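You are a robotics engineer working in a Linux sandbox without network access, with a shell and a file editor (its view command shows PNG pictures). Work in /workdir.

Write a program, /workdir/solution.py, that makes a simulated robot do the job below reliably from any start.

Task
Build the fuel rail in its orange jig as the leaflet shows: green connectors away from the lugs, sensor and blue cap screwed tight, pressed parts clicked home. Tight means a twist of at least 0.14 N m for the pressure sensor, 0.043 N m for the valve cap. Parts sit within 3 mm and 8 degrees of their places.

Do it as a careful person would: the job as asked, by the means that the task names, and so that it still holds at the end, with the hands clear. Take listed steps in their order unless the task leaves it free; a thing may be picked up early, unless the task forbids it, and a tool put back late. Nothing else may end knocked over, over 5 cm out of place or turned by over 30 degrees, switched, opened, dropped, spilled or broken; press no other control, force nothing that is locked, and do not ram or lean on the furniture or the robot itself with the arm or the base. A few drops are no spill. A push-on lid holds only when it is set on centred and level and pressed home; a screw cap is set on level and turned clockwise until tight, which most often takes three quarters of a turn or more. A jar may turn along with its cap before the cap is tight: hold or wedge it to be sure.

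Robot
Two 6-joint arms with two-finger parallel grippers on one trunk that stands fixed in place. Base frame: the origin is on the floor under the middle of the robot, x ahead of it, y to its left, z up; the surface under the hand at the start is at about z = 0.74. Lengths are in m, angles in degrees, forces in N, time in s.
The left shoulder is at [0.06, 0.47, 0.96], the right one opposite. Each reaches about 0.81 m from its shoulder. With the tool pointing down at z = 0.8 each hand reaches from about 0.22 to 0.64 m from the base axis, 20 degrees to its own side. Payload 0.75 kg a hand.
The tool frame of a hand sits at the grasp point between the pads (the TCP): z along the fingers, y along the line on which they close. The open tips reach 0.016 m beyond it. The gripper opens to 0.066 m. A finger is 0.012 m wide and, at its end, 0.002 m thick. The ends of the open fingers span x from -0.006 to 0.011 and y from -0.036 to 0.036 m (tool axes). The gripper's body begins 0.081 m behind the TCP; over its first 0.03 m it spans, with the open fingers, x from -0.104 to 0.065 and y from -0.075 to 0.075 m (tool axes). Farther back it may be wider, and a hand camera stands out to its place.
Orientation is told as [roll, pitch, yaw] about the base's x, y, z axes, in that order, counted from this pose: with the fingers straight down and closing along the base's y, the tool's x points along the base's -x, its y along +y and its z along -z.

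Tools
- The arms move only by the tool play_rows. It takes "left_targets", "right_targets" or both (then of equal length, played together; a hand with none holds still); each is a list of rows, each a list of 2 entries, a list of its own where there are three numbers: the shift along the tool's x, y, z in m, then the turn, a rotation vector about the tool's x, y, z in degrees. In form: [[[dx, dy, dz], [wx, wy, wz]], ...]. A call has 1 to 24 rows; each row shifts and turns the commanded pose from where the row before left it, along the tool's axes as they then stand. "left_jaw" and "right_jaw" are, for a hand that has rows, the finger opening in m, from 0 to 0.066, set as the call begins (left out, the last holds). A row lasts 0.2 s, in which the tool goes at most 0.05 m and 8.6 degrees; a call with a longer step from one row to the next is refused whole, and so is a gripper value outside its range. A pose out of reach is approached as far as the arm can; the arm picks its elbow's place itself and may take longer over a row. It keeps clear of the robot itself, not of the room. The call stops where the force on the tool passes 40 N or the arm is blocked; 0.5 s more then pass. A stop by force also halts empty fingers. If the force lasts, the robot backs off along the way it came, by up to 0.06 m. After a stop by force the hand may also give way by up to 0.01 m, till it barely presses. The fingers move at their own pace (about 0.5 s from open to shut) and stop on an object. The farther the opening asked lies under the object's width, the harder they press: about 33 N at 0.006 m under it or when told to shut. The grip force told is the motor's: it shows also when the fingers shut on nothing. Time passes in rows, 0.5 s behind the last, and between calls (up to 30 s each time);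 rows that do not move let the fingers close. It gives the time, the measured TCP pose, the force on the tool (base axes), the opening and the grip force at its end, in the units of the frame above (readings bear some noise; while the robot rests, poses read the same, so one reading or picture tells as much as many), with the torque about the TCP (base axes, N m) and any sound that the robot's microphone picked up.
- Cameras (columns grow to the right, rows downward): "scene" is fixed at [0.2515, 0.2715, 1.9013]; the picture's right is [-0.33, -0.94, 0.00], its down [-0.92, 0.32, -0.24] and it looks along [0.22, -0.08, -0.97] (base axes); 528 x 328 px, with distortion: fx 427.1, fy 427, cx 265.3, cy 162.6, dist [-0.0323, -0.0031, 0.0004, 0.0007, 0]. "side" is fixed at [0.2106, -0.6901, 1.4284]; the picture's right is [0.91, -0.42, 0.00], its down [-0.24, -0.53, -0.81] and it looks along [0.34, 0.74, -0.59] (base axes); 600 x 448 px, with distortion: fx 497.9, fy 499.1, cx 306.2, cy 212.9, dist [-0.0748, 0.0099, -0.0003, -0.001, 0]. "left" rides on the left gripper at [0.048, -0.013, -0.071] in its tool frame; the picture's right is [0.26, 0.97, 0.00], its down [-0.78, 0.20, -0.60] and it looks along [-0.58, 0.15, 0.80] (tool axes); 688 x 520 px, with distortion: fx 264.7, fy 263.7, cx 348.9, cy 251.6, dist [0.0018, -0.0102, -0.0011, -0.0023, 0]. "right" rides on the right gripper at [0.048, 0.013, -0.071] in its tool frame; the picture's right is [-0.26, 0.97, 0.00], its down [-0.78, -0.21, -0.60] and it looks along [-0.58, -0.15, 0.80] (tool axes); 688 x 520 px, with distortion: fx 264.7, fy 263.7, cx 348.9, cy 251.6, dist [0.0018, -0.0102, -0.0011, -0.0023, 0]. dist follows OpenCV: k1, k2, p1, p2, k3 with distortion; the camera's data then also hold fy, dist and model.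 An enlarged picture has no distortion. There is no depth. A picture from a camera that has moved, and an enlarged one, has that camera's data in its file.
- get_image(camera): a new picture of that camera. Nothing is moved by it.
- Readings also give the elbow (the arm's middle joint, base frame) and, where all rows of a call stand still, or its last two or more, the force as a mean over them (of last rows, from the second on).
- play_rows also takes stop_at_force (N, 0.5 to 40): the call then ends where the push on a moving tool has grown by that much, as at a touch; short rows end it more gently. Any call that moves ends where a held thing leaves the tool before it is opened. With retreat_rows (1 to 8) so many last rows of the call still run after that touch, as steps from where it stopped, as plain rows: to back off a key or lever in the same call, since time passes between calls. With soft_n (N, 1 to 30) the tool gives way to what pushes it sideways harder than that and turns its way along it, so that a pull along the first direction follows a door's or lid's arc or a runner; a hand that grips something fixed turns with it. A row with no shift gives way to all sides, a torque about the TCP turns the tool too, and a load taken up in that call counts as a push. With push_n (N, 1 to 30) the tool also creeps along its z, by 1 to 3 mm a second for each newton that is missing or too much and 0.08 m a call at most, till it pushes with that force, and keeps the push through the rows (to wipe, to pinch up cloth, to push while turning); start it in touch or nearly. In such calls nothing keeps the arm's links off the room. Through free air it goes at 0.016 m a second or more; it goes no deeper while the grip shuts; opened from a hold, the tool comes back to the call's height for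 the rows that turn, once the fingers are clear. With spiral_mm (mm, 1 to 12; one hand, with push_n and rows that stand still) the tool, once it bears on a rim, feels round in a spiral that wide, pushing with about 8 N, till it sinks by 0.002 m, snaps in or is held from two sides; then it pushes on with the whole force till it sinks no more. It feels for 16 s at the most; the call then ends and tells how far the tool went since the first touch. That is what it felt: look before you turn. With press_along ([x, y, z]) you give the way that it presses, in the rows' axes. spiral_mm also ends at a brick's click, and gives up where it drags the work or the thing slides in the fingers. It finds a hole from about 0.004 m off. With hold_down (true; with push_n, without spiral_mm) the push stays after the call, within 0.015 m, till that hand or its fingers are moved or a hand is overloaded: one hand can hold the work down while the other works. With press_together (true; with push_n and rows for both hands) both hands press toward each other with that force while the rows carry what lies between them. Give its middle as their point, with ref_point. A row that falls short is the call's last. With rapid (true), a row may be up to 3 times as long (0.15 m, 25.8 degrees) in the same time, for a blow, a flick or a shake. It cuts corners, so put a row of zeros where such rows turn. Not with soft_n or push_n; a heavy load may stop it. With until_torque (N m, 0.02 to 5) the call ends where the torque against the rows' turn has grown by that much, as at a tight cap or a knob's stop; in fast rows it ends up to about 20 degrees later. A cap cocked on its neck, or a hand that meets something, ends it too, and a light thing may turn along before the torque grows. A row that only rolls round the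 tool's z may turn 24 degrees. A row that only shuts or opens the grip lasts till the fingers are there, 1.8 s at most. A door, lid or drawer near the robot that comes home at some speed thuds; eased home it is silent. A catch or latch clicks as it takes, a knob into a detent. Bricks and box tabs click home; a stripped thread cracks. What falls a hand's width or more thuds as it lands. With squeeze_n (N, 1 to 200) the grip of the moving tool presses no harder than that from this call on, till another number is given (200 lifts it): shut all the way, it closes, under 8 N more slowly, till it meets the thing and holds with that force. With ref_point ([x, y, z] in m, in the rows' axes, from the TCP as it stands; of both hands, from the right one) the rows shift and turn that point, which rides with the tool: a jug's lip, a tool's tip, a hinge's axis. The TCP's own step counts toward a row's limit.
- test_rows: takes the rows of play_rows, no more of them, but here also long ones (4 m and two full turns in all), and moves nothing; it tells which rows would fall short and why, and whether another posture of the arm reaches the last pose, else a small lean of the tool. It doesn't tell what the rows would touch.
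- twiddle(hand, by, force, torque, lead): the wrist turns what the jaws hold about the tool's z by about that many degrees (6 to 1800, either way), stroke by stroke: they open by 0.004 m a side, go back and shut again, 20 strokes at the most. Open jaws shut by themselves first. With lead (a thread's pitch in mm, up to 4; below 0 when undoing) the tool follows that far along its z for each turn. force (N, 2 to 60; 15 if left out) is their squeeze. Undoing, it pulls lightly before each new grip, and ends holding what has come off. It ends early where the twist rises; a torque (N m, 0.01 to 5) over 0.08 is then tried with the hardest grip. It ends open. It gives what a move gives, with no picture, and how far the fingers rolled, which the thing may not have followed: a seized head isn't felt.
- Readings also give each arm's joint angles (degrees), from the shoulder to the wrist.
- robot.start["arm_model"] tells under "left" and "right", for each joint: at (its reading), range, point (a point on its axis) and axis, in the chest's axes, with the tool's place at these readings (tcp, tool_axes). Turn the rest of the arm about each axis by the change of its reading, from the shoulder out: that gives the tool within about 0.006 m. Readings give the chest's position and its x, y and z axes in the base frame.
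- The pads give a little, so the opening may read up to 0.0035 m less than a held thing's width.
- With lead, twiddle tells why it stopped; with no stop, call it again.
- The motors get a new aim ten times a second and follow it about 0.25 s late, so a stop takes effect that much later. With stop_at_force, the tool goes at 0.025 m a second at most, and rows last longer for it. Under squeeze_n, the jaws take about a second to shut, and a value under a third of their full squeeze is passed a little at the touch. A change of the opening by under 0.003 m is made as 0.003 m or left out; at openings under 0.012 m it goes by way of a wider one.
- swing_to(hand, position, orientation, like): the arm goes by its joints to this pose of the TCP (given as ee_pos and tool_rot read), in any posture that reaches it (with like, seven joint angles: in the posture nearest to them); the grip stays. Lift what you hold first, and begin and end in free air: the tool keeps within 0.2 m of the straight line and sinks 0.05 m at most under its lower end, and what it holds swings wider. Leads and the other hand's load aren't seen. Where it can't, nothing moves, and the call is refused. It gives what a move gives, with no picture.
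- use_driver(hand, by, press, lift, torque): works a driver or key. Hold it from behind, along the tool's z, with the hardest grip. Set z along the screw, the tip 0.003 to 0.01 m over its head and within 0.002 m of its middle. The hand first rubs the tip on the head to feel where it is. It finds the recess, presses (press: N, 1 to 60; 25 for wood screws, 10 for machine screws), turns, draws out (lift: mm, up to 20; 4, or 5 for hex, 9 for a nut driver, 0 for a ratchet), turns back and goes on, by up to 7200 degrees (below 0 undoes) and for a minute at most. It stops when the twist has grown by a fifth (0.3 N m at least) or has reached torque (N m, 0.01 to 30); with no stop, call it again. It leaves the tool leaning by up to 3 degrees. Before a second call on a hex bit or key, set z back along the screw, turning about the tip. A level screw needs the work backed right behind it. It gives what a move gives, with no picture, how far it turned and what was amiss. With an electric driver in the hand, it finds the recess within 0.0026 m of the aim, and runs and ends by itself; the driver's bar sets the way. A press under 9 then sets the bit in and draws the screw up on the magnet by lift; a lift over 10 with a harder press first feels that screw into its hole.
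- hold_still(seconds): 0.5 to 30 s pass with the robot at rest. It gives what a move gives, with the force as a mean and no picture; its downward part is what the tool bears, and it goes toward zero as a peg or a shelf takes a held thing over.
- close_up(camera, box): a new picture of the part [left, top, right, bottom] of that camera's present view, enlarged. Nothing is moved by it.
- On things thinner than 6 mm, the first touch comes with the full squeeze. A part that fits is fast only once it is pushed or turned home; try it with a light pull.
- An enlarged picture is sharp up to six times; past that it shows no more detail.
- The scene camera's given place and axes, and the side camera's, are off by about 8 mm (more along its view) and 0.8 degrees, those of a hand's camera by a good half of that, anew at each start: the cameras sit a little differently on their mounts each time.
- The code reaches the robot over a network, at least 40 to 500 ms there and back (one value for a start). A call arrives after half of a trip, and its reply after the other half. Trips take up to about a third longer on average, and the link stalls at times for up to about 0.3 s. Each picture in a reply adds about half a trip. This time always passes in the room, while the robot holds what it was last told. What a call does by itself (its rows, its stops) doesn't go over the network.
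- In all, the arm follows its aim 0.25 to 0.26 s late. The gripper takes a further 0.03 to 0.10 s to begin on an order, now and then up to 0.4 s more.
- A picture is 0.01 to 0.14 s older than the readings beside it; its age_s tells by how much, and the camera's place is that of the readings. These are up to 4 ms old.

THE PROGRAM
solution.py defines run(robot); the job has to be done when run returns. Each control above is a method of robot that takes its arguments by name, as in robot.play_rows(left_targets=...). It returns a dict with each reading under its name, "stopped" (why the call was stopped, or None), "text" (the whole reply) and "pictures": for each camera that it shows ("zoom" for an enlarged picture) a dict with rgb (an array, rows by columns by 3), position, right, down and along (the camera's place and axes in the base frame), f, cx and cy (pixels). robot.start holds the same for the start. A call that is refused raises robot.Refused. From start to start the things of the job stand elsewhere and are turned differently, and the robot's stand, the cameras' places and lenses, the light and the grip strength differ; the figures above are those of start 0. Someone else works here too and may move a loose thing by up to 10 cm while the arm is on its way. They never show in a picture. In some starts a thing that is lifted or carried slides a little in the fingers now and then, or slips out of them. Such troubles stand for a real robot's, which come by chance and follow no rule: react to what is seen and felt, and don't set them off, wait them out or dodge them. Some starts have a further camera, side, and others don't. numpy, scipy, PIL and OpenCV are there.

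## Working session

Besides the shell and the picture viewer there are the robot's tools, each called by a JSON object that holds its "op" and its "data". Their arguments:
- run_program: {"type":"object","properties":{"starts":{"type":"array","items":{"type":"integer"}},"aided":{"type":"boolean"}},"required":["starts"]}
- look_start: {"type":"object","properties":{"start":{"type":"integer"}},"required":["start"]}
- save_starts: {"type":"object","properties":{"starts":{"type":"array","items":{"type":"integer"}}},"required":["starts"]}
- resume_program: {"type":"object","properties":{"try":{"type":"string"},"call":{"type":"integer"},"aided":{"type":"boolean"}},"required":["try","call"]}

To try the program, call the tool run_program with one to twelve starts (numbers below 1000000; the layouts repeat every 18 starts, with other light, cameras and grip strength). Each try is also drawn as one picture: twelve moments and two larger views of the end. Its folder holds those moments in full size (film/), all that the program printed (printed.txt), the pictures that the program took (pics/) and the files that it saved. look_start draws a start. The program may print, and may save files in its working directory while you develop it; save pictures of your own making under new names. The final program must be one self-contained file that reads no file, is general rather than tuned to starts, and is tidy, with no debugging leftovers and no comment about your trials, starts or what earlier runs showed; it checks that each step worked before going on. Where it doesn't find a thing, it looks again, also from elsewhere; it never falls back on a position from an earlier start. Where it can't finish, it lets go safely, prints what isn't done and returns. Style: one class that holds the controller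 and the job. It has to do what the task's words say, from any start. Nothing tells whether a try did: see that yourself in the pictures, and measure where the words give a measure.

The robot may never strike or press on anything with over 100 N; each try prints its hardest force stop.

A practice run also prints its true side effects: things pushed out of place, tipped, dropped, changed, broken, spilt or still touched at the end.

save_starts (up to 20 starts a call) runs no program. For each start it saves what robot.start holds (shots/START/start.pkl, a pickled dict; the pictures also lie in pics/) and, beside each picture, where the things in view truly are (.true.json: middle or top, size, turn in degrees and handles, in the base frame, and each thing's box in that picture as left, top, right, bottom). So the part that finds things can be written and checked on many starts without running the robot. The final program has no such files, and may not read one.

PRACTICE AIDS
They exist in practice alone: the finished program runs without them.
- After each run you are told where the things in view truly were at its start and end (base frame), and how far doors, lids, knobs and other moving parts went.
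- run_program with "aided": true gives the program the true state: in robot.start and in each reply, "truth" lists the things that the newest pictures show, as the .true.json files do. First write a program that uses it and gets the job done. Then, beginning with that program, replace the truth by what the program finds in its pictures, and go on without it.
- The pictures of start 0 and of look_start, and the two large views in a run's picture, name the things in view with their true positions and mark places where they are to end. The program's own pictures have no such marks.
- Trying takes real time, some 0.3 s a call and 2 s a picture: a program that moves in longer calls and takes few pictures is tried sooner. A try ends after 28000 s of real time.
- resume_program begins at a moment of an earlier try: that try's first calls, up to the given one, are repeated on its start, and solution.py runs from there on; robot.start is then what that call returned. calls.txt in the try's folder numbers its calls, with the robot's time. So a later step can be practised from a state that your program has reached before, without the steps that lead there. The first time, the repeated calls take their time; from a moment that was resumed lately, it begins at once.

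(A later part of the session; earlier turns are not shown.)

```bash
cd /workdir; wc -l src/*.py; cat src/h_fit.py
```

```text
   172 src/a_base.py
   333 src/b_shapes.py
   288 src/c_vision.py
   446 src/d_control.py
    62 src/e_setup.py
   217 src/f_find.py
   243 src/g_handle.py
   408 src/h_fit.py
  2169 total

    # ------------------------------------------------------------ fitting

    @staticmethod
    def target(step):
        """The pose that the hand has to bring a step's part to."""
        return step.seat if step.cant is None else step.seat @ step.cant

    def seat_poses(self, arm, step):
        """The tool poses at which the held part is in its seat, and the effort of each."""
        part, grasps = arm.held, grasps_of(arm.held.kind)
        poses = self.target(step) @ (SPINS[:1] if part.kind in KEYED else SPINS) @ inverse(part.in_hand)
        lean = np.arctan2(-part.in_hand[0, 2], -part.in_hand[2, 2])
        drawback = grasps.drawbacks[part.grasp] + self.askew(part.kind, lean)
        costs = self.over_a_stroke(part.kind, self.delivery_effort(arm, poses))
        return poses, costs + (drawback if grasps.ends[part.grasp] == TOP else np.inf)

    @staticmethod
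    def host_doubt(step):
        """How far the thing that takes a part may be from its drawn place."""
        shape, host = step.host
        to_middle = adjoint(shift(*-shape.middle) @ inverse(host) @ step.seat)
        return to_middle @ scatter((0.8, 0.8, 0.3), 2.0 if shape is DRAWINGS['injector'] else 0.3) @ to_middle.T

    def around(self, step):
        """All that may hide some of a step's host."""
        return [(shape, pose) for shape, pose in self.fixed + self.blockers()
                if not (shape is step.host[0] and np.allclose(pose, step.host[1], atol=3))]

    def take_aim(self, arm, step):
        """Holds the part just over its seat and looks at both; gives the seat's pose as this arm has to reckon it."""
        part, (poses, costs) = arm.held, self.seat_poses(arm, step)
        seat = poses[np.argmin(costs + 0.1 * abs(self.joints(arm, poses)[0] - arm.q).max(1))] @ part.in_hand
        shape, host = step.host
        on_host, above = inverse(host) @ seat, shift(y=2.0 * (part.kind == 'bush'), z=step.depth + 9)
        if not self.travel(arm, above @ seat @ inverse(part.in_hand)):
            over_seat = np.linalg.norm((self.pose(arm) @ part.in_hand - seat)[:2, 3]) < 20
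            return seat if self.slipped(arm) and over_seat else None
        for _ in range(3):
            before = part.in_hand
            view = self.picture(arm, np.vstack([self.framing(part, self.pose(arm) @ before, 8),
                                                self.framing(part, seat, 14)]), 1.0 if part.kind == 'rail' else 2.5)
            if self.slipped(arm):
                break
            if not self.examine_held(arm, view):
                return self.set_down(arm)
            if apart(before, part.in_hand, 10, 10):
                return None
            pose = view.pose @ inverse(arm.camera) @ part.in_hand
            if part.kind != 'rail':
                fit = self.follow(view, shape, host, self.host_doubt(step), self.around(step) + [(part.drawing, pose)])
                seat = frame(seat[:3, :3], (fit.pose @ on_host)[:3, 3]) if fit.merit > LIKELY else seat
            miss = difference(above @ seat, pose)
            if np.linalg.norm(miss[:2]) < 3 and np.linalg.norm(miss[3:]) < 3 * DEG:
                break
            self.move(arm, above @ seat @ inverse(part.in_hand), 8)
        return seat

    def miss(self, arm, goal, point):
        """How far a point of the tool frame is from where it would be with the tool at the goal."""
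        return carried(self.pose(arm), point) - carried(goal, point)

    def bear(self, arm, goal, point, force):
        """Pushes down at a point of the tool frame with about this force, along the line that leads to the goal."""
        q, lower = self.joints(arm, shift(z=self.miss(arm, goal, point)[2] - np.array([0, 3])) @ goal)[0]
        way = np.sign(lower - arm.q) * (abs(lower - arm.q) > 0.05 * DEG)
        self.send(arm, [q - self.lag(arm, q, way) + self.yielding(arm, q, (0, 0, -force), point)] * 3)

    def hover(self, arm, goal, point, tolerance):
        """Comes down to a pose; as the joints' friction scatters the arm, this is repeated till a point is over its aim."""
        for attempt in range(8):
            self.drive(arm, self.straight(arm, shift(z=7) @ goal, goal, 2.4), True)
            miss = np.linalg.norm(self.miss(arm, goal, point) * (1, 1, 0.2))
            if miss < tolerance * (1 + attempt / 6) or self.slipped(arm):
                break
            self.move(arm, shift(z=7) @ goal)

    def push(self, arm, goal, point, depth, most):
        """Feeds down the last stretch to the goal with a rising force, till it clicks; gives the height that is left."""
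        force, self.clicked = 3.0, False
        if self.miss(arm, goal, point)[2] > depth + 2:
            self.hover(arm, shift(z=depth + 2) @ goal, point, 1.1)
        height = self.miss(arm, goal, point)[2]
        while force <= (most if height < depth - RIM else min(most, 11)) and height > (-4 if most > 9 else -1.5):
            if self.clicked or self.slipped(arm):
                break
            self.bear(arm, goal, point, force)
            before, height = height, self.miss(arm, goal, point)[2]
            force += 0 if before - height > 1 else 2 if force < 9 else 3
        self.anchor(arm)
        return height

    def spin_path(self, arm, pose, start, end):
        """The joint path that turns the held part, at this pose, about its axis from one angle to another."""
        angles = np.linspace(start, end, int(abs(end - start) / (7.6 * DEG)) + 2)[1:]
        return list(self.joints(arm, pose @ turn('z', angles) @ inverse(arm.held.in_hand))[0])

    def stroke(self, arm, pose, start, end, push=0.0):
        """Turns the hand clockwise about the part's axis; gives the torque, in N m, that the wrist reads at the end."""
        self.send(arm, self.aims(arm, self.spin_path(arm, pose, start, end), push)[0])
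        return -arm.told[:3, 2] @ self.reading[arm.name + '_torque']

    def spin_range(self, arm, seat):
        """The angles between which the arm can turn the held part with ease, half a turn apart at most."""
        angles = np.arange(-12, 13) * 15 * DEG
        costs = self.delivery_effort(arm, seat @ turn('z', angles) @ inverse(arm.held.in_hand))
        _, low, high = min((costs[i:j + 1].max() - 0.3 * (j - i) + 0.02 * i, i, j)
                           for i in range(13) for j in range(max(12, i + 3), i + 13))
        return angles[high], angles[low]

    def screw(self, arm, step, seat, height):
        """Turns the held part by more than its thread's length, and on till the fingers slip on it; tells if tight."""
        part, opening = arm.held, grasps_of(arm.held.kind).openings[arm.held.grasp]
        (high, low), pitch = self.spin_range(arm, seat), PITCHES[part.kind] / (2 * np.pi)
        pose, slips = shift(z=height) @ seat, 0
        self.stroke(arm, pose, 0, low, push=3)
        self.anchor(arm)
        self.grip(arm, opening)
        self.drive(arm, self.spin_path(arm, pose, low, low + 30 * DEG))
        idle = [self.stroke(arm, pose, low + angle * DEG, low + (angle - 10) * DEG) for angle in (30, 20, 10)]
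        for height in np.arange(height + pitch * (2 * low - high), -3.5, pitch * (low - high)):
            pose, arm.jaw = shift(z=max(height, 0.5)) @ seat, opening
            self.anchor(arm)
            self.drive(arm, [arm.q] * 3 + self.spin_path(arm, pose, low, high))
            self.grip(arm, 0.0)
            twist = self.stroke(arm, pose, high, low)
            idle += [twist] * int(height > 0.5)
            slips = slips + 1 if twist - np.median(idle) > SLIP_TWIST and not self.slipped(arm) else 0
            if slips >= 2 and height < -1.3:
                start = min(high, low + 90 * DEG)
                return part.kind == 'valve cap' or self.tighten(arm, seat, start, low, np.median(idle))
        return False

    def tighten(self, arm, seat, start, end, idle):
        """Takes the sensor by its hexagon and turns it in small steps till the twist is well over what is asked."""
        in_hand = arm.held.in_hand
        pose = shift(z=HEXAGON_HEIGHT - carried(inverse(in_hand), (PAD_X, 0, BITES[0][0]))[2]) @ seat
        self.anchor(arm)
        self.grip(arm, HEXAGON_OPENING)
        self.drive(arm, self.spin_path(arm, seat, end, start))
        self.move(arm, pose @ turn('z', start) @ inverse(in_hand), 4, True)
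        self.grip(arm, 0.0)
        angles = np.arange(start, end, -4 * DEG)
        tight = any(self.stroke(arm, pose, a, b) - idle > SENSOR_TWIST for a, b in zip(angles, angles[1:]))
        self.grip(arm, HEXAGON_OPENING)
        return tight

    def inspect(self, arm, step):
        """Looks at the part that was left in a seat; gives its offset from the seat, measured against its host."""
        part, (shape, host) = step.part, step.host
        view = self.picture(arm, self.framing(part, part.pose, 14), 1.5 if part.kind == 'rail' else 3)
        base = self.follow(view, shape, host, self.host_doubt(step), self.around(step))
        error = base.pose @ inverse(host) if base.merit > LIKELY else np.eye(4)
        lean, spin = 1.0 if step.cant is None else 8.0, 1.0 if part.kind in KEYED else 15.0
        to_middle = adjoint(shift(z=5 - part.drawing.middle[2]))
        doubt = to_middle @ scatter((0.6, 0.6, 1.5), (lean, lean, spin)) @ to_middle.T
        poses = error @ np.array([part.pose, step.seat, self.target(step)])
        fit = self.follow(view, part.drawing, poses, doubt, self.fixed + self.blockers(part))
        if fit.merit < LIKELY:
            return None
        part.pose = inverse(error) @ fit.pose
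        offset = difference(step.seat, part.pose)
        return np.r_[offset[:3], slant(part.pose), offset[5] * (part.kind in KEYED)]

    def check(self, arm, step, home):
        """Decides from a look at it whether a step is done, or its part is to be pressed again, or has gone astray."""
        part = step.part
        offset = self.inspect(arm, step) if self.covered(part, self.pose(arm) @ arm.camera) < 0.3 else None
        for _ in range(2):
            if offset is None:
                offset = self.inspect(self.look_at(part), step)
        if offset is None and home:
            step.done = True
        elif offset is None:
            step.part = None
            self.look_for(part)
        elif np.linalg.norm(offset[:3]) < 2.2 and abs(offset[3:]).max() < (1.5 if part.kind == 'rail' else 6) * DEG:
            step.done = home or part.kind in LAID
        elif part.kind == 'rail' or np.linalg.norm(offset[:2]) > 4 or offset[3] > 35 * DEG:
            step.part = None
        if step.done and part.kind in KEYED:
            part.pose = step.seat

    def stand_up(self, arm, step):
        """Opens the fingers at a part that stands aslant in its hole, and nudges its head over its foot."""
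        lean, width = step.cant[:3, 2] * (1, 1, 0), arm.opening
        self.grip(arm, grasps_of(step.kind).openings[arm.held.grasp])
        self.move(arm, shift(*-13 * lean - (arm.opening - width) / 2 * unit(lean)) @ self.pose(arm), 2)

    def fit(self, arm, step, seat):
        """Lays, presses or screws the held part into its seat, and checks it; one that won't go in is kept in hand."""
        part, depth = arm.held, step.depth - (self.target(step) - step.seat)[2, 3]
        most = PUSHES.get(part.kind, 30) if step.cant is None else 5
        height = self.push(arm, seat @ inverse(part.in_hand), part.in_hand[:3, 3], depth, most)
        home = self.clicked
        if self.slipped(arm):
            height = 0.0
        elif not home and height > depth - RIM:
            self.move(arm, shift(z=10) @ self.pose(arm), 5)
            return
        elif part.kind in PITCHES:
            home = self.screw(arm, step, seat, height)
            self.anchor(arm)
        elif step.cant is not None and not home:
            self.stand_up(arm, step)
        spun = turn('z', np.arctan2(seat[1, 0], seat[0, 0]))
        step.part, part.pose = part, shift(z=0 if home else max(height, 0)) @ step.seat @ spun
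        self.let_go(arm, 50 if part.kind in ('rail', 'sensor') else 35)
        self.check(arm, step, home)

    def press(self, step):
        """Presses a part that stands loose in its seat home with the tip of one finger."""
        part, count = step.part, 1500
        top, astray = [carried(pose, (0, 0, part.drawing.corners[:, 2].max())) for pose in (step.seat, part.pose)]
        poses = hand_turns(self.rng, count, 35)
        points = np.c_[PAD_X + np.clip(-40 * poses[:, 2, 0], -4, 4), self.rng.choice((-1, 1), count) * (OPEN / 2 + 1),
                       np.full(count, TIP)]
        poses[:, :3, 3] = top - (poses[:, :3, :3] @ points[:, :, None])[:, :, 0]
        touches = shift(*astray - top) @ poses
        costs = np.array([self.effort(arm, poses, (OPEN, OPEN), part) + 8 * abs(poses[:, 2, 1]) +
                          np.minimum(self.effort(arm, touches, (OPEN, OPEN), part), 10) / 2 +
                          0.3 * abs(self.joints(arm, poses)[0] - arm.q).max(1) for arm in self.arms])
        index, k = np.unravel_index(costs.argmin(), costs.shape)
        arm, touch = self.arms[index], touches[k]
        arm.jaw = OPEN
        if costs.min() < np.inf and self.travel(arm, shift(z=15) @ touch):
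            self.move(arm, shift(z=1) @ touch, 3, True)
            self.bear(arm, touch, points[k], 4)
            self.push(arm, poses[k], points[k], step.depth + 10, 33)
            self.move(arm, self.pose(arm) @ shift(z=-35), 12)
            self.check(arm, step, self.clicked)

    # ------------------------------------------------------------ the job

    def loose(self, kind=None):
        return [part for part in self.parts if kind in (None, part.kind) and
                not any(step.part is part for step in self.steps)]

    def last_step(self, part):
        """The number of the last step that may need this part."""
        return max(k for k, step in enumerate(self.steps) if step.kind == part.kind)

    def room_at(self, part, offset=(0, 0, 0)):
        """The least effort of gripping a part where it lies, or beside that place."""
        grasps = grasps_of(part.kind)
        poses = shift(*offset) @ part.pose @ inverse(grasps.poses)
        return min((self.effort(arm, poses, grasps.spans, part) + grasps.drawbacks).min() for arm in self.arms)

    def set_down(self, arm):
        """Empties a hand onto the table."""
        for _ in range(3):
            if self.still_holds(arm):
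                self.put_down(arm, self.fitting_efforts(arm.held, self.steps[self.last_step(arm.held)].seat))

    def set_aside(self, part):
        """Moves a part to a free place on the table."""
        for _ in range(3):
            arm = self.pick(part, self.fitting_efforts(part, self.steps[self.last_step(part)].seat))
            if arm:
                return self.set_down(arm)

    def make_way(self):
        """Moves the parts that lie in the way of the work, or that would be hard to get at by the time they're needed."""
        for part in self.loose():
            if part.pose is None or part.kind == 'rail' or (abs(part.pose[:2, 3]) > (330, 170)).any():
                continue
            points = carried(part.pose, part.drawing.skin)
            cover, effort = self.heights(points, 5, part), self.room_at(part)
            with self.as_built([step for step in self.steps[:self.last_step(part)] if not step.done]):
                hindered = (self.heights(points, 5, part) > cover).any() or self.room_at(part) > effort + SETTING
            if hindered:
                self.set_aside(part)

    def plan_shove(self, part, way):
        """The effort, the arm and the first pose of a stroke of the shut fingers that moves a part this way."""
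        points, count = carried(part.pose, part.drawing.skin), 40000
        sunk = [(self.heights(points + gone * way, 0, part) > points[:, 2] + 1).mean() for gone in (0, 8, 20)]
        starts, options = hand_turns(self.rng, count, 52), [(np.inf, None, None)]
        starts[:, :3, 3] = self.rng.choice(points, count) - self.rng.uniform(4, 14, (count, 1)) * way - \
            starts[:, :3, :3] @ (PAD_X, 0, TIP)
        hulls, tips = [carried(part.pose, hull) for hull in part.drawing.hulls], fingers(0)[fingers(0)[:, 2] > -8]
        for arm in self.arms if max(sunk) < sunk[0] + 0.04 else ():
            poses = starts[self.joints(arm, starts)[1] & (starts[:, 2, 3] > 0)][:1500]
            costs = np.max([self.effort(arm, shift(*gone * way) @ poses, (0, 0), part) for gone in (0, 15, 30)], axis=0)
            rows = np.argsort(costs)[:500]
            spots = tips @ np.swapaxes(poses[rows, :3, :3], 1, 2) + poses[rows, None, :3, 3]
            gaps, bites = [distance_from(hulls, spots + gone * way).min(1) for gone in (0, 12)]
            costs = costs[rows] + np.maximum(bites + 4, 0) - 3 * way @ unit(self.shoulder(arm) - points.mean(0))
            options += [(cost, arm, pose) for cost, pose, fit in zip(costs, poses[rows], (gaps > 1.5) & (bites < -2)) if fit]
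        return min(options, key=lambda option: option[0])

    def shove(self, part):
        """Pushes a part that no hand can grip a little way along the table."""
        options = []
        for way in SPINS[::2, :3, 0]:
            cost, arm, start = self.plan_shove(part, way)
            if cost < np.inf:
                options.append((cost + min(self.room_at(part, 20 * way), 15) + self.rng.uniform(0, 1.5), way, arm, start))
        if not options:
            return
        (_, way, arm, start), before = min(options, key=lambda option: option[0]), part.pose
        arm.jaw = OPEN
        self.travel(arm, self.standoff(arm, start, part))
        if self.examine(arm, part):
            start, arm.jaw = shift(*(part.pose - before)[:2, 3]) @ start, 0.0
            if self.travel(arm, shift(z=30) @ start) and self.move(arm, start, 6, True):
                self.move(arm, shift(*30 * way) @ start, 3)
                self.move(arm, shift(z=40) @ self.pose(arm), 12)
                part.pose = shift(*22 * way) @ part.pose
            self.grip(arm, OPEN)
        self.look_for(part)

    def free(self, part):
        """Makes room for the fingers at a part: its nearest neighbour is moved away, or else the part itself."""
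        points = carried(part.pose, part.drawing.skin)
        gaps = [(distance_from([carried(other.pose, hull) for hull in other.drawing.hulls], points).min(), other)
                for other in self.loose() if other is not part and other.pose is not None and other.kind != 'rail']
        for gap, other in sorted(gaps, key=lambda pair: pair[0]):
            if gap < 30 and self.room_at(other) < 8:
                return self.set_aside(other)
        return self.shove(part)

    def fetch(self, step):
        """Gets a part for a step into a hand that can fit it; gives that arm."""
        searches = meetings = 0
        for _ in range(14):
            arm = next((arm for arm in self.arms if self.still_holds(arm)), None)
            known = [part for part in self.loose(step.kind) if part.pose is not None]
            fitting = self.fitting_efforts(self.loose(step.kind)[0], self.target(step))
            if arm:
                own = self.seat_poses(arm, step)[1].min()
                if own < fitting.min() + SETTING + 1:
                    return arm
                meetings += 1
                by_foot = grasps_of(step.kind).ends[arm.held.grasp] == FOOT
                meeting = self.plan_meeting(arm, fitting) if by_foot and meetings % 4 else None
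                if meeting and meeting.cost < np.inf and meeting.fitting < fitting.min() + SETTING + 2:
                    self.hand_over(arm, meeting)
                elif not self.put_down(arm, fitting) and own < np.inf:
                    return arm
            elif len(known) < len(self.loose(step.kind)) and searches < (1 if known else 3):
                searches += 1
                self.survey()
            elif known:
                efforts = [self.picking_efforts(part, part.pose, fitting).min() for part in known]
                self.pick(known[np.argmin(np.minimum(efforts, self.rng.uniform(40, 50, len(known))))], fitting)
        return None

    def plan_cant(self, step):
        """Where no hand can bring a bush in upright, it is stood aslant in the mouth of its hole; gives that slant."""
        part = self.loose(step.kind)[0]
        best, least = None, self.fitting_efforts(part, step.seat).min()
        for tilt, heading in product((8, 14, 20, 26) if step.kind == 'bush' else (), range(0, 181, 15)):
            cant, drawback = shift(z=7.8) @ turn('z', heading * DEG) @ turn('y', tilt * DEG) @ shift(z=-4), 4 + tilt / 5
            if least > drawback:
                cost = drawback + self.fitting_efforts(part, step.seat @ cant).min()
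                best, least = (cant, cost) if cost < least else (best, least)
        return best

    def refit(self, step):
        """Grips a part again that stands in its seat but isn't home, and fits it from there."""
        part, seat = step.part, step.part.pose.copy()
        arm = self.take(part, self.fitting_efforts(part, step.seat))
        step.part = part if part.pose is not None and np.allclose(part.pose[:2, 3], seat[:2, 3], atol=3) else None
        if arm:
            seat = self.pose(arm) @ part.in_hand
            self.fit(arm, step, shift(*seat[:2, 3], step.seat[2, 3]) @ turn('z', np.arctan2(seat[1, 0], seat[0, 0])))

    def perform(self, step):
        """Carries out one step, in several attempts if need be; tells whether it is done."""
        self.make_way()
        step.cant = self.plan_cant(step)
        for _ in range(9):
            if step.part and step.kind in (*PITCHES, 'ring'):
                self.refit(step)
            elif step.part:
                self.press(step)
            else:
                arm = self.fetch(step)
                if arm is None:
                    break
                seat = self.take_aim(arm, step)
                if seat is not None:
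                    self.fit(arm, step, seat)
            if step.done:
                break
        return step.done

    def run(self):
        try:
            if self.get_ready():
                for _ in range(2):
                    if any(part.pose is None for part in self.parts):
                        self.survey()
                all(self.perform(step) for step in self.steps)
        except self.robot.Refused as refusal:
            print('The robot refused a move:', refusal)
        with suppress(self.robot.Refused):
            for arm in self.arms:
                self.set_down(arm)
            for arm in self.arms:
                self.park(arm)
        missing = [step.kind for step in self.steps if not step.done]
        print('Not done: ' + ', '.join(missing) + '.' if missing else 'The fuel rail is built.')


def run(robot):
    FuelRailJob(robot).run()
```

```bash
cd /workdir; cat src/g_handle.py
```

```text
    # ------------------------------------------------------------ choosing grasps

    def effort(self, arm, poses, spans, part):
        """How awkward and how tight tool poses are, with the fingers shut and open as far as their spans tell."""
        lean, (q, usable) = np.pi - slant(poses), self.joints(arm, poses)
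        usable &= lean < 52 * DEG
        stretched = (shoulder_load(q, part.weight) > SHOULDER_LIFTS) * (1 + np.maximum(q[:, 1] / DEG - 48, 0) ** 2 / 25)
        cost, spans = np.where(usable, 2 * lean + strain(q) + stretched, np.inf), np.broadcast_to(spans, (len(q), 2))
        for setback in arm.setbacks:
            cost += 4 * ((abs(poses - setback)[:, :3] @ (25, 25, 25, 1)).max(1) < 15)
        for shut, wide in np.unique(spans[usable], axis=0):
            rows = (spans == (shut, wide)).all(1)
            for opening in (wide, shut):
                rows &= np.isfinite(cost)
                room = self.headroom(poses[rows], fingers(opening), 1, part)
                cost[rows] += np.where(room < -1.5, np.inf, (room < 0.8) * (3 - room))
            rows &= np.isfinite(cost)
            for margin, price in ((3, 1.5), (6, 0.4)):
                cost[rows] += price * (self.headroom(poses[rows], fingers(wide), margin, part) < 0.8)
            room = self.headroom(poses[rows], HAND_SKIN, 6, part)
            cost[rows] += np.where(room < 2, np.inf, np.maximum(25 - room, 0) / 25 + np.maximum(8 - room, 0))
        return cost

    def delivery_effort(self, arm, poses):
        """The effort of taking what the arm holds to these tool poses."""
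        cost = self.effort(arm, poses, grasps_of(arm.held.kind).spans[arm.held.grasp], arm.held)
        return np.where(arm.pinned & (self.joints(arm, poses)[0][:, 1] < arm.q[1]), np.inf, cost)

    @staticmethod
    def askew(kind, leans):
        """The drawback of fitting a part whose axis leans against the hand's; leaning one way, it hides its seat."""
        awry = leans / DEG - 3
        return 0.0 if kind == 'rail' else np.where(abs(awry - 5) < 35, (awry / np.where(awry > 0, 12, 9)) ** 2, np.inf)

    @staticmethod
    def over_a_stroke(kind, costs):
        """From the efforts at each spin, the worst in the quarter turn that a screwed part has to make from there."""
        return np.max([np.roll(costs, k, -1) for k in range(7)], axis=0) if kind in PITCHES else costs

    def fitting_efforts(self, part, seat):
        """For each arm and grasp, the effort of fitting the part with it."""
        grasps = grasps_of(part.kind)
        drawbacks = np.where(grasps.ends == TOP, grasps.drawbacks + self.askew(part.kind, grasps.leans), np.inf)
        costs, rows = np.array([drawbacks, drawbacks]), np.isfinite(drawbacks)
        for arm, cost in zip(self.arms, costs):
            cost[rows] += self.effort(arm, seat @ inverse(grasps.poses[rows]), grasps.spans[rows], part)
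            if part.kind not in KEYED:
                spun = self.over_a_stroke(part.kind, cost.reshape(-1, len(SPINS)))
                cost[:] = np.repeat(spun.min(1), len(SPINS))
        return costs

    def picking_efforts(self, part, pose, fitting, detour=SETTING):
        """For each arm and grasp, the effort of picking the part up at a pose and of all that has to follow."""
        grasps, costs = grasps_of(part.kind), []
        poses, stands = pose @ inverse(grasps.poses), (part.kind not in LYING) & (abs(grasps.leans) < 41 * DEG)
        for arm, own, other in zip(self.arms, fitting, fitting[::-1]):
            handing = np.where((grasps.ends == FOOT) & (abs(grasps.leans) > 55 * DEG), HANDING + other.min(), np.inf)
            setting = detour + np.where(stands | (part.kind == 'rail'), 0, HANDING) + fitting.min()
            onward = np.min([own, handing, setting], axis=0)
            costs.append(self.effort(arm, poses, grasps.spans, part) + grasps.drawbacks + onward)
        return np.array(costs)

    def plan_meeting(self, giver, fitting):
        """The other arm's best grasp on what the giver holds, its effort, and where the giver should hold it out."""
        part, taker, best = giver.held, self.other(giver), Record(cost=np.inf)
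        grasps, costs = grasps_of(part.kind), fitting[self.arms.index(taker)].copy()
        takes, rows = part.in_hand @ inverse(grasps.poses), np.argsort(costs)[:150]
        for opening in np.unique(grasps.openings[rows]):
            same = rows[grasps.openings[rows] == opening]
            points = np.vstack([fingers(opening), fingers(opening - 9), HAND_SKIN[::2]])
            points = points @ np.swapaxes(takes[same, :3, :3], 1, 2) + takes[same, None, :3, 3]
            gaps = distance_from(hand_hulls(giver.opening + 3), points).min(1)
            costs[same] += np.where(gaps > 1.5, 4 / np.maximum(gaps, 1.5), np.inf)
        spots = carried(self.base, self.rng.uniform((290, -90, 80), (460, 90, 190), (4000, 3)) + (0, 0, TABLE_HEIGHT))
        poses = shift(*spots.T) @ hand_turns(self.rng, 4000, 80)
        for grasp in rows[np.argsort(costs[rows])[:8]]:
            cost, hands = costs[grasp] + spots[:, 2] / 150, ((giver, poses), (taker, poses @ takes[grasp]))
            for arm, options in hands:
                q, usable = self.joints(arm, options)
                cost = cost + np.where(usable, strain(q) + 0.3 * (np.pi - slant(options)) ** 4, np.inf)
            for k in np.argsort(cost)[:20]:
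                if cost[k] < best.cost and all(self.headroom(options[k], self.riders(arm), 30) > 25
                                               for arm, options in hands):
                    best = Record(cost=cost[k], grasp=grasp, pose=poses[k], fitting=costs[grasp])
        return best

    def rests_for(self, part):
        """The turns in which a held part is best set down: steady, with the fingers side by side over the table."""
        tilts = {'rail': (0,), 'ring': (0, 45, 135)}.get(part.kind, (0, 90, 180))
        spins = {'rail': 360, 'injector': 180, 'sensor': 60}.get(part.kind, 15)
        rests = np.array([turn('y', tilt * DEG) @ turn('z', spin * DEG) for tilt in tilts
                          for spin in range(0, 360, spins)])
        rests[:, 2, 3] = 0.3 - (part.drawing.corners @ rests[:, 2, :3].T).min(0)
        hands = rests @ inverse(part.in_hand)
        tips = (fingers(grasps_of(part.kind).openings[part.grasp]) @ hands[:, 2, :3].T + hands[:, 2, 3]).min(0)
        drops = np.maximum(1.5 - tips, 0)
        awry = abs(hands[:, 2, 1]) + drops / 8 + 9 * (np.pi - slant(hands) > 52 * DEG) + \
            (part.kind in LYING) * abs(rests[:, 2, 2]) - (part.kind == 'ring') * rests[:, 2, 2]
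        return (shift(z=drops) @ rests)[awry < awry.min() + 0.1]

    def plan_setting(self, arm, fitting):
        """A free place on the table for what the arm holds, from which it is best taken further."""
        part, rests, count = arm.held, self.rests_for(arm.held), 40000
        spots = np.c_[self.rng.uniform(240, 700, count), self.rng.normal(0, 260, count), np.zeros(count)]
        poses = shift(*(carried(self.base, spots) * (1, 1, 0)).T) @ turn('z', self.rng.uniform(0, 2 * np.pi, count)) @ \
            rests[self.rng.integers(len(rests), size=count)]
        q, free = self.joints(arm, poses @ inverse(part.in_hand))
        free &= (strain(q) < 4) & (q[:, 1] > (arm.q[1] if arm.pinned else -np.pi))
        with self.as_built(self.steps[:self.last_step(part)]):
            for point in part.drawing.skin[::3]:
                spots = poses[free, :3, :3] @ point + poses[free, :3, 3]
                free[free] = (self.heights(spots, 12 if part.kind == 'rail' else 22) == 0) & self.on_bench(spots, 15)
            poses, swings = poses[free][:2000], abs(q - arm.q).max(1)[free][:2000]
            costs = self.delivery_effort(arm, poses @ inverse(part.in_hand)) / 2 + swings
            rows = []
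            for taker in self.arms:
                beyond = np.maximum(np.linalg.norm(poses[:, :2, 3] - self.shoulder(taker)[:2], axis=1) - 500, 0)
                order = np.argsort(costs + beyond / 30 + self.rng.uniform(0, 1.2, len(costs)))
                rows += [k for k in order[:20] if np.isfinite(costs[k])]
            rows.sort(key=lambda k: costs[k] + self.picking_efforts(part, poses[k], fitting, 3 * SETTING).min())
        return next((pose for pose in poses[rows] if self.overloaded(arm, arm.q) or
                     self.route(arm, shift(z=20) @ pose @ inverse(part.in_hand))[1] < 8), None)

    # ------------------------------------------------------------ handling

    def slipped(self, arm):
        """Whether the fingers have shut on nothing where they should hold a part."""
        return arm.held is not None and arm.opening < grasps_of(arm.held.kind).widths[arm.held.grasp] - 6

    def standoff(self, arm, pose, part):
        """A pose back along the tool's axis, with room for the hand, from which the camera sees the work."""
        poses = pose @ shift(z=-np.arange(50, 130, 10))
        return poses[np.argmax(self.headroom(poses, self.riders(arm), 5, part) > 6)]

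    def close_on(self, arm, part, grasp, pose):
        """Comes in along the tool's axis and shuts the fingers on a part; gives its pose in the hand, if it is there."""
        grasps = grasps_of(part.kind)
        arm.jaw, planned = grasps.openings[grasp], grasps.poses[grasp]
        goal = pose @ inverse(planned)
        near = goal @ shift(z=-30)
        self.drive(arm, self.straight(arm, self.pose(arm), near, 20) + self.straight(arm, near, goal, 6), True)
        spot = carried(inverse(planned), (PAD_X, 0, BITES[0][0]))
        miss = carried(inverse(self.pose(arm)) @ pose, spot) - carried(planned, spot)
        if np.linalg.norm(miss) < 7:
            self.grip(arm, 0.0, squeeze_n=SQUEEZES.get(part.kind, 200))
            if -6 < arm.opening - grasps.widths[grasp] < 2.5:
                return shift(*miss * (1, 0, 1)) @ planned
        arm.setbacks.append(goal)
        self.grip(arm, grasps.openings[grasp])
        self.move(arm, self.pose(arm) @ shift(z=-40), 12)
        return None

    def let_go(self, arm, back=40):
        """Opens the fingers and draws them back along their axis."""
        part, arm.held, arm.pinned = arm.held, None, False
        self.grip(arm, max(grasps_of(part.kind).openings[part.grasp], arm.jaw))
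        self.move(arm, self.pose(arm) @ shift(z=-back), 12)

    def take(self, part, fitting):
        """Grips a part with the grasp that suits what follows, after a close look at it; gives the arm that has it."""
        grasps, arm = grasps_of(part.kind), None
        for _ in range(4):
            costs, poses = self.picking_efforts(part, part.pose, fitting), part.pose @ inverse(grasps.poses)
            if arm:
                swings = np.arccos(np.clip(((poses[:, :3, :3] * self.pose(arm)[:3, :3]).sum((1, 2)) - 1) / 2, -1, 1))
                costs += 0.7
                costs[self.arms.index(arm)] += np.minimum(swings, 0.7) - 0.7
            index, grasp = np.unravel_index(costs.argmin(), costs.shape)
            if np.isinf(costs.min()):
                return None
            if arm is self.arms[index] and swings[grasp] < 0.7:
                break
            arm = self.arms[index]
            arm.jaw = min(grasps.openings[grasp] + 20, OPEN)
            self.travel(arm, self.standoff(arm, poses[grasp], part))
            if not self.examine(arm, part):
                arm.setbacks.append(poses[grasp])
                self.look_for(part)
                return None
        in_hand = self.close_on(arm, part, grasp, part.pose)
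        if in_hand is None:
            return None
        arm.held, part.in_hand, part.grasp, part.pose = part, in_hand, grasp, None
        return arm

    def pick(self, part, fitting):
        """Takes a part and lifts it, after making room at it if need be; gives the arm that has it."""
        for bearable in (8, 12, 16):
            if part.pose is not None and self.room_at(part) > bearable + 20 * (part.kind == 'rail'):
                self.free(part)
        arm = None if part.pose is None else self.take(part, fitting)
        if arm:
            self.move(arm, shift(z=30) @ self.pose(arm), 8)
        return arm

    def still_holds(self, arm):
        """Tells whether the part is still in the hand; one that has slipped out is looked for."""
        if self.slipped(arm):
            part = arm.held
            part.pose = self.pose(arm) @ part.in_hand
            self.let_go(arm)
            self.look_for(part)
        return arm.held is not None

    def put_down(self, arm, fitting):
        """Sets the held part on a free place of the table; tells whether there was one."""
        part = arm.held
        for _ in range(3):
            pose, before = self.plan_setting(arm, fitting), part.in_hand
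            if pose is None or not self.travel(arm, shift(z=20) @ pose @ inverse(before)):
                return pose is not None
            seen = self.examine_held(arm, self.picture(arm, self.framing(part, self.pose(arm) @ before, 12), 3))
            if not apart(before, part.in_hand, 10, 8):
                break
        self.move(arm, pose @ inverse(part.in_hand), 4, True)
        part.pose = shift(z=0.3 - carried(pose, part.drawing.corners)[:, 2].min()) @ pose
        self.let_go(arm)
        if not seen or abs(np.sin(2 * slant(pose))) > 0.5:
            self.look_for(part)
        return True

    def hand_over(self, giver, meeting):
        """The giver holds the part out by its foot, and the other hand takes it by its top."""
        part, taker = giver.held, self.other(giver)
        grasps = grasps_of(part.kind)
        if not self.travel(giver, meeting.pose):
            return
        pose = self.pose(giver) @ part.in_hand
        goal, taker.jaw = pose @ inverse(grasps.poses[meeting.grasp]), min(grasps.openings[meeting.grasp] + 20, OPEN)
        self.travel(taker, goal @ shift(z=-130), alone=False)
        self.move(taker, goal @ shift(z=-50), 30)
        view, in_hand = self.picture(taker, self.framing(part, pose, 12), 3), None
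        fit = self.follow_held(view, part, self.pose(giver), 1.0, [(fingertip_drawing(giver.opening), self.pose(giver))])
        if fit.merit > LIKELY and apart(pose, fit.pose, 10, 12):
            part.in_hand = inverse(self.pose(giver)) @ fit.pose
        elif fit.merit > LIKELY:
            in_hand = self.close_on(taker, part, meeting.grasp, fit.pose)
        if in_hand is None:
            self.move(taker, goal @ shift(z=-130), 30)
            return
        self.let_go(giver, 110)
        taker.held, part.in_hand, part.grasp = part, in_hand, meeting.grasp
```

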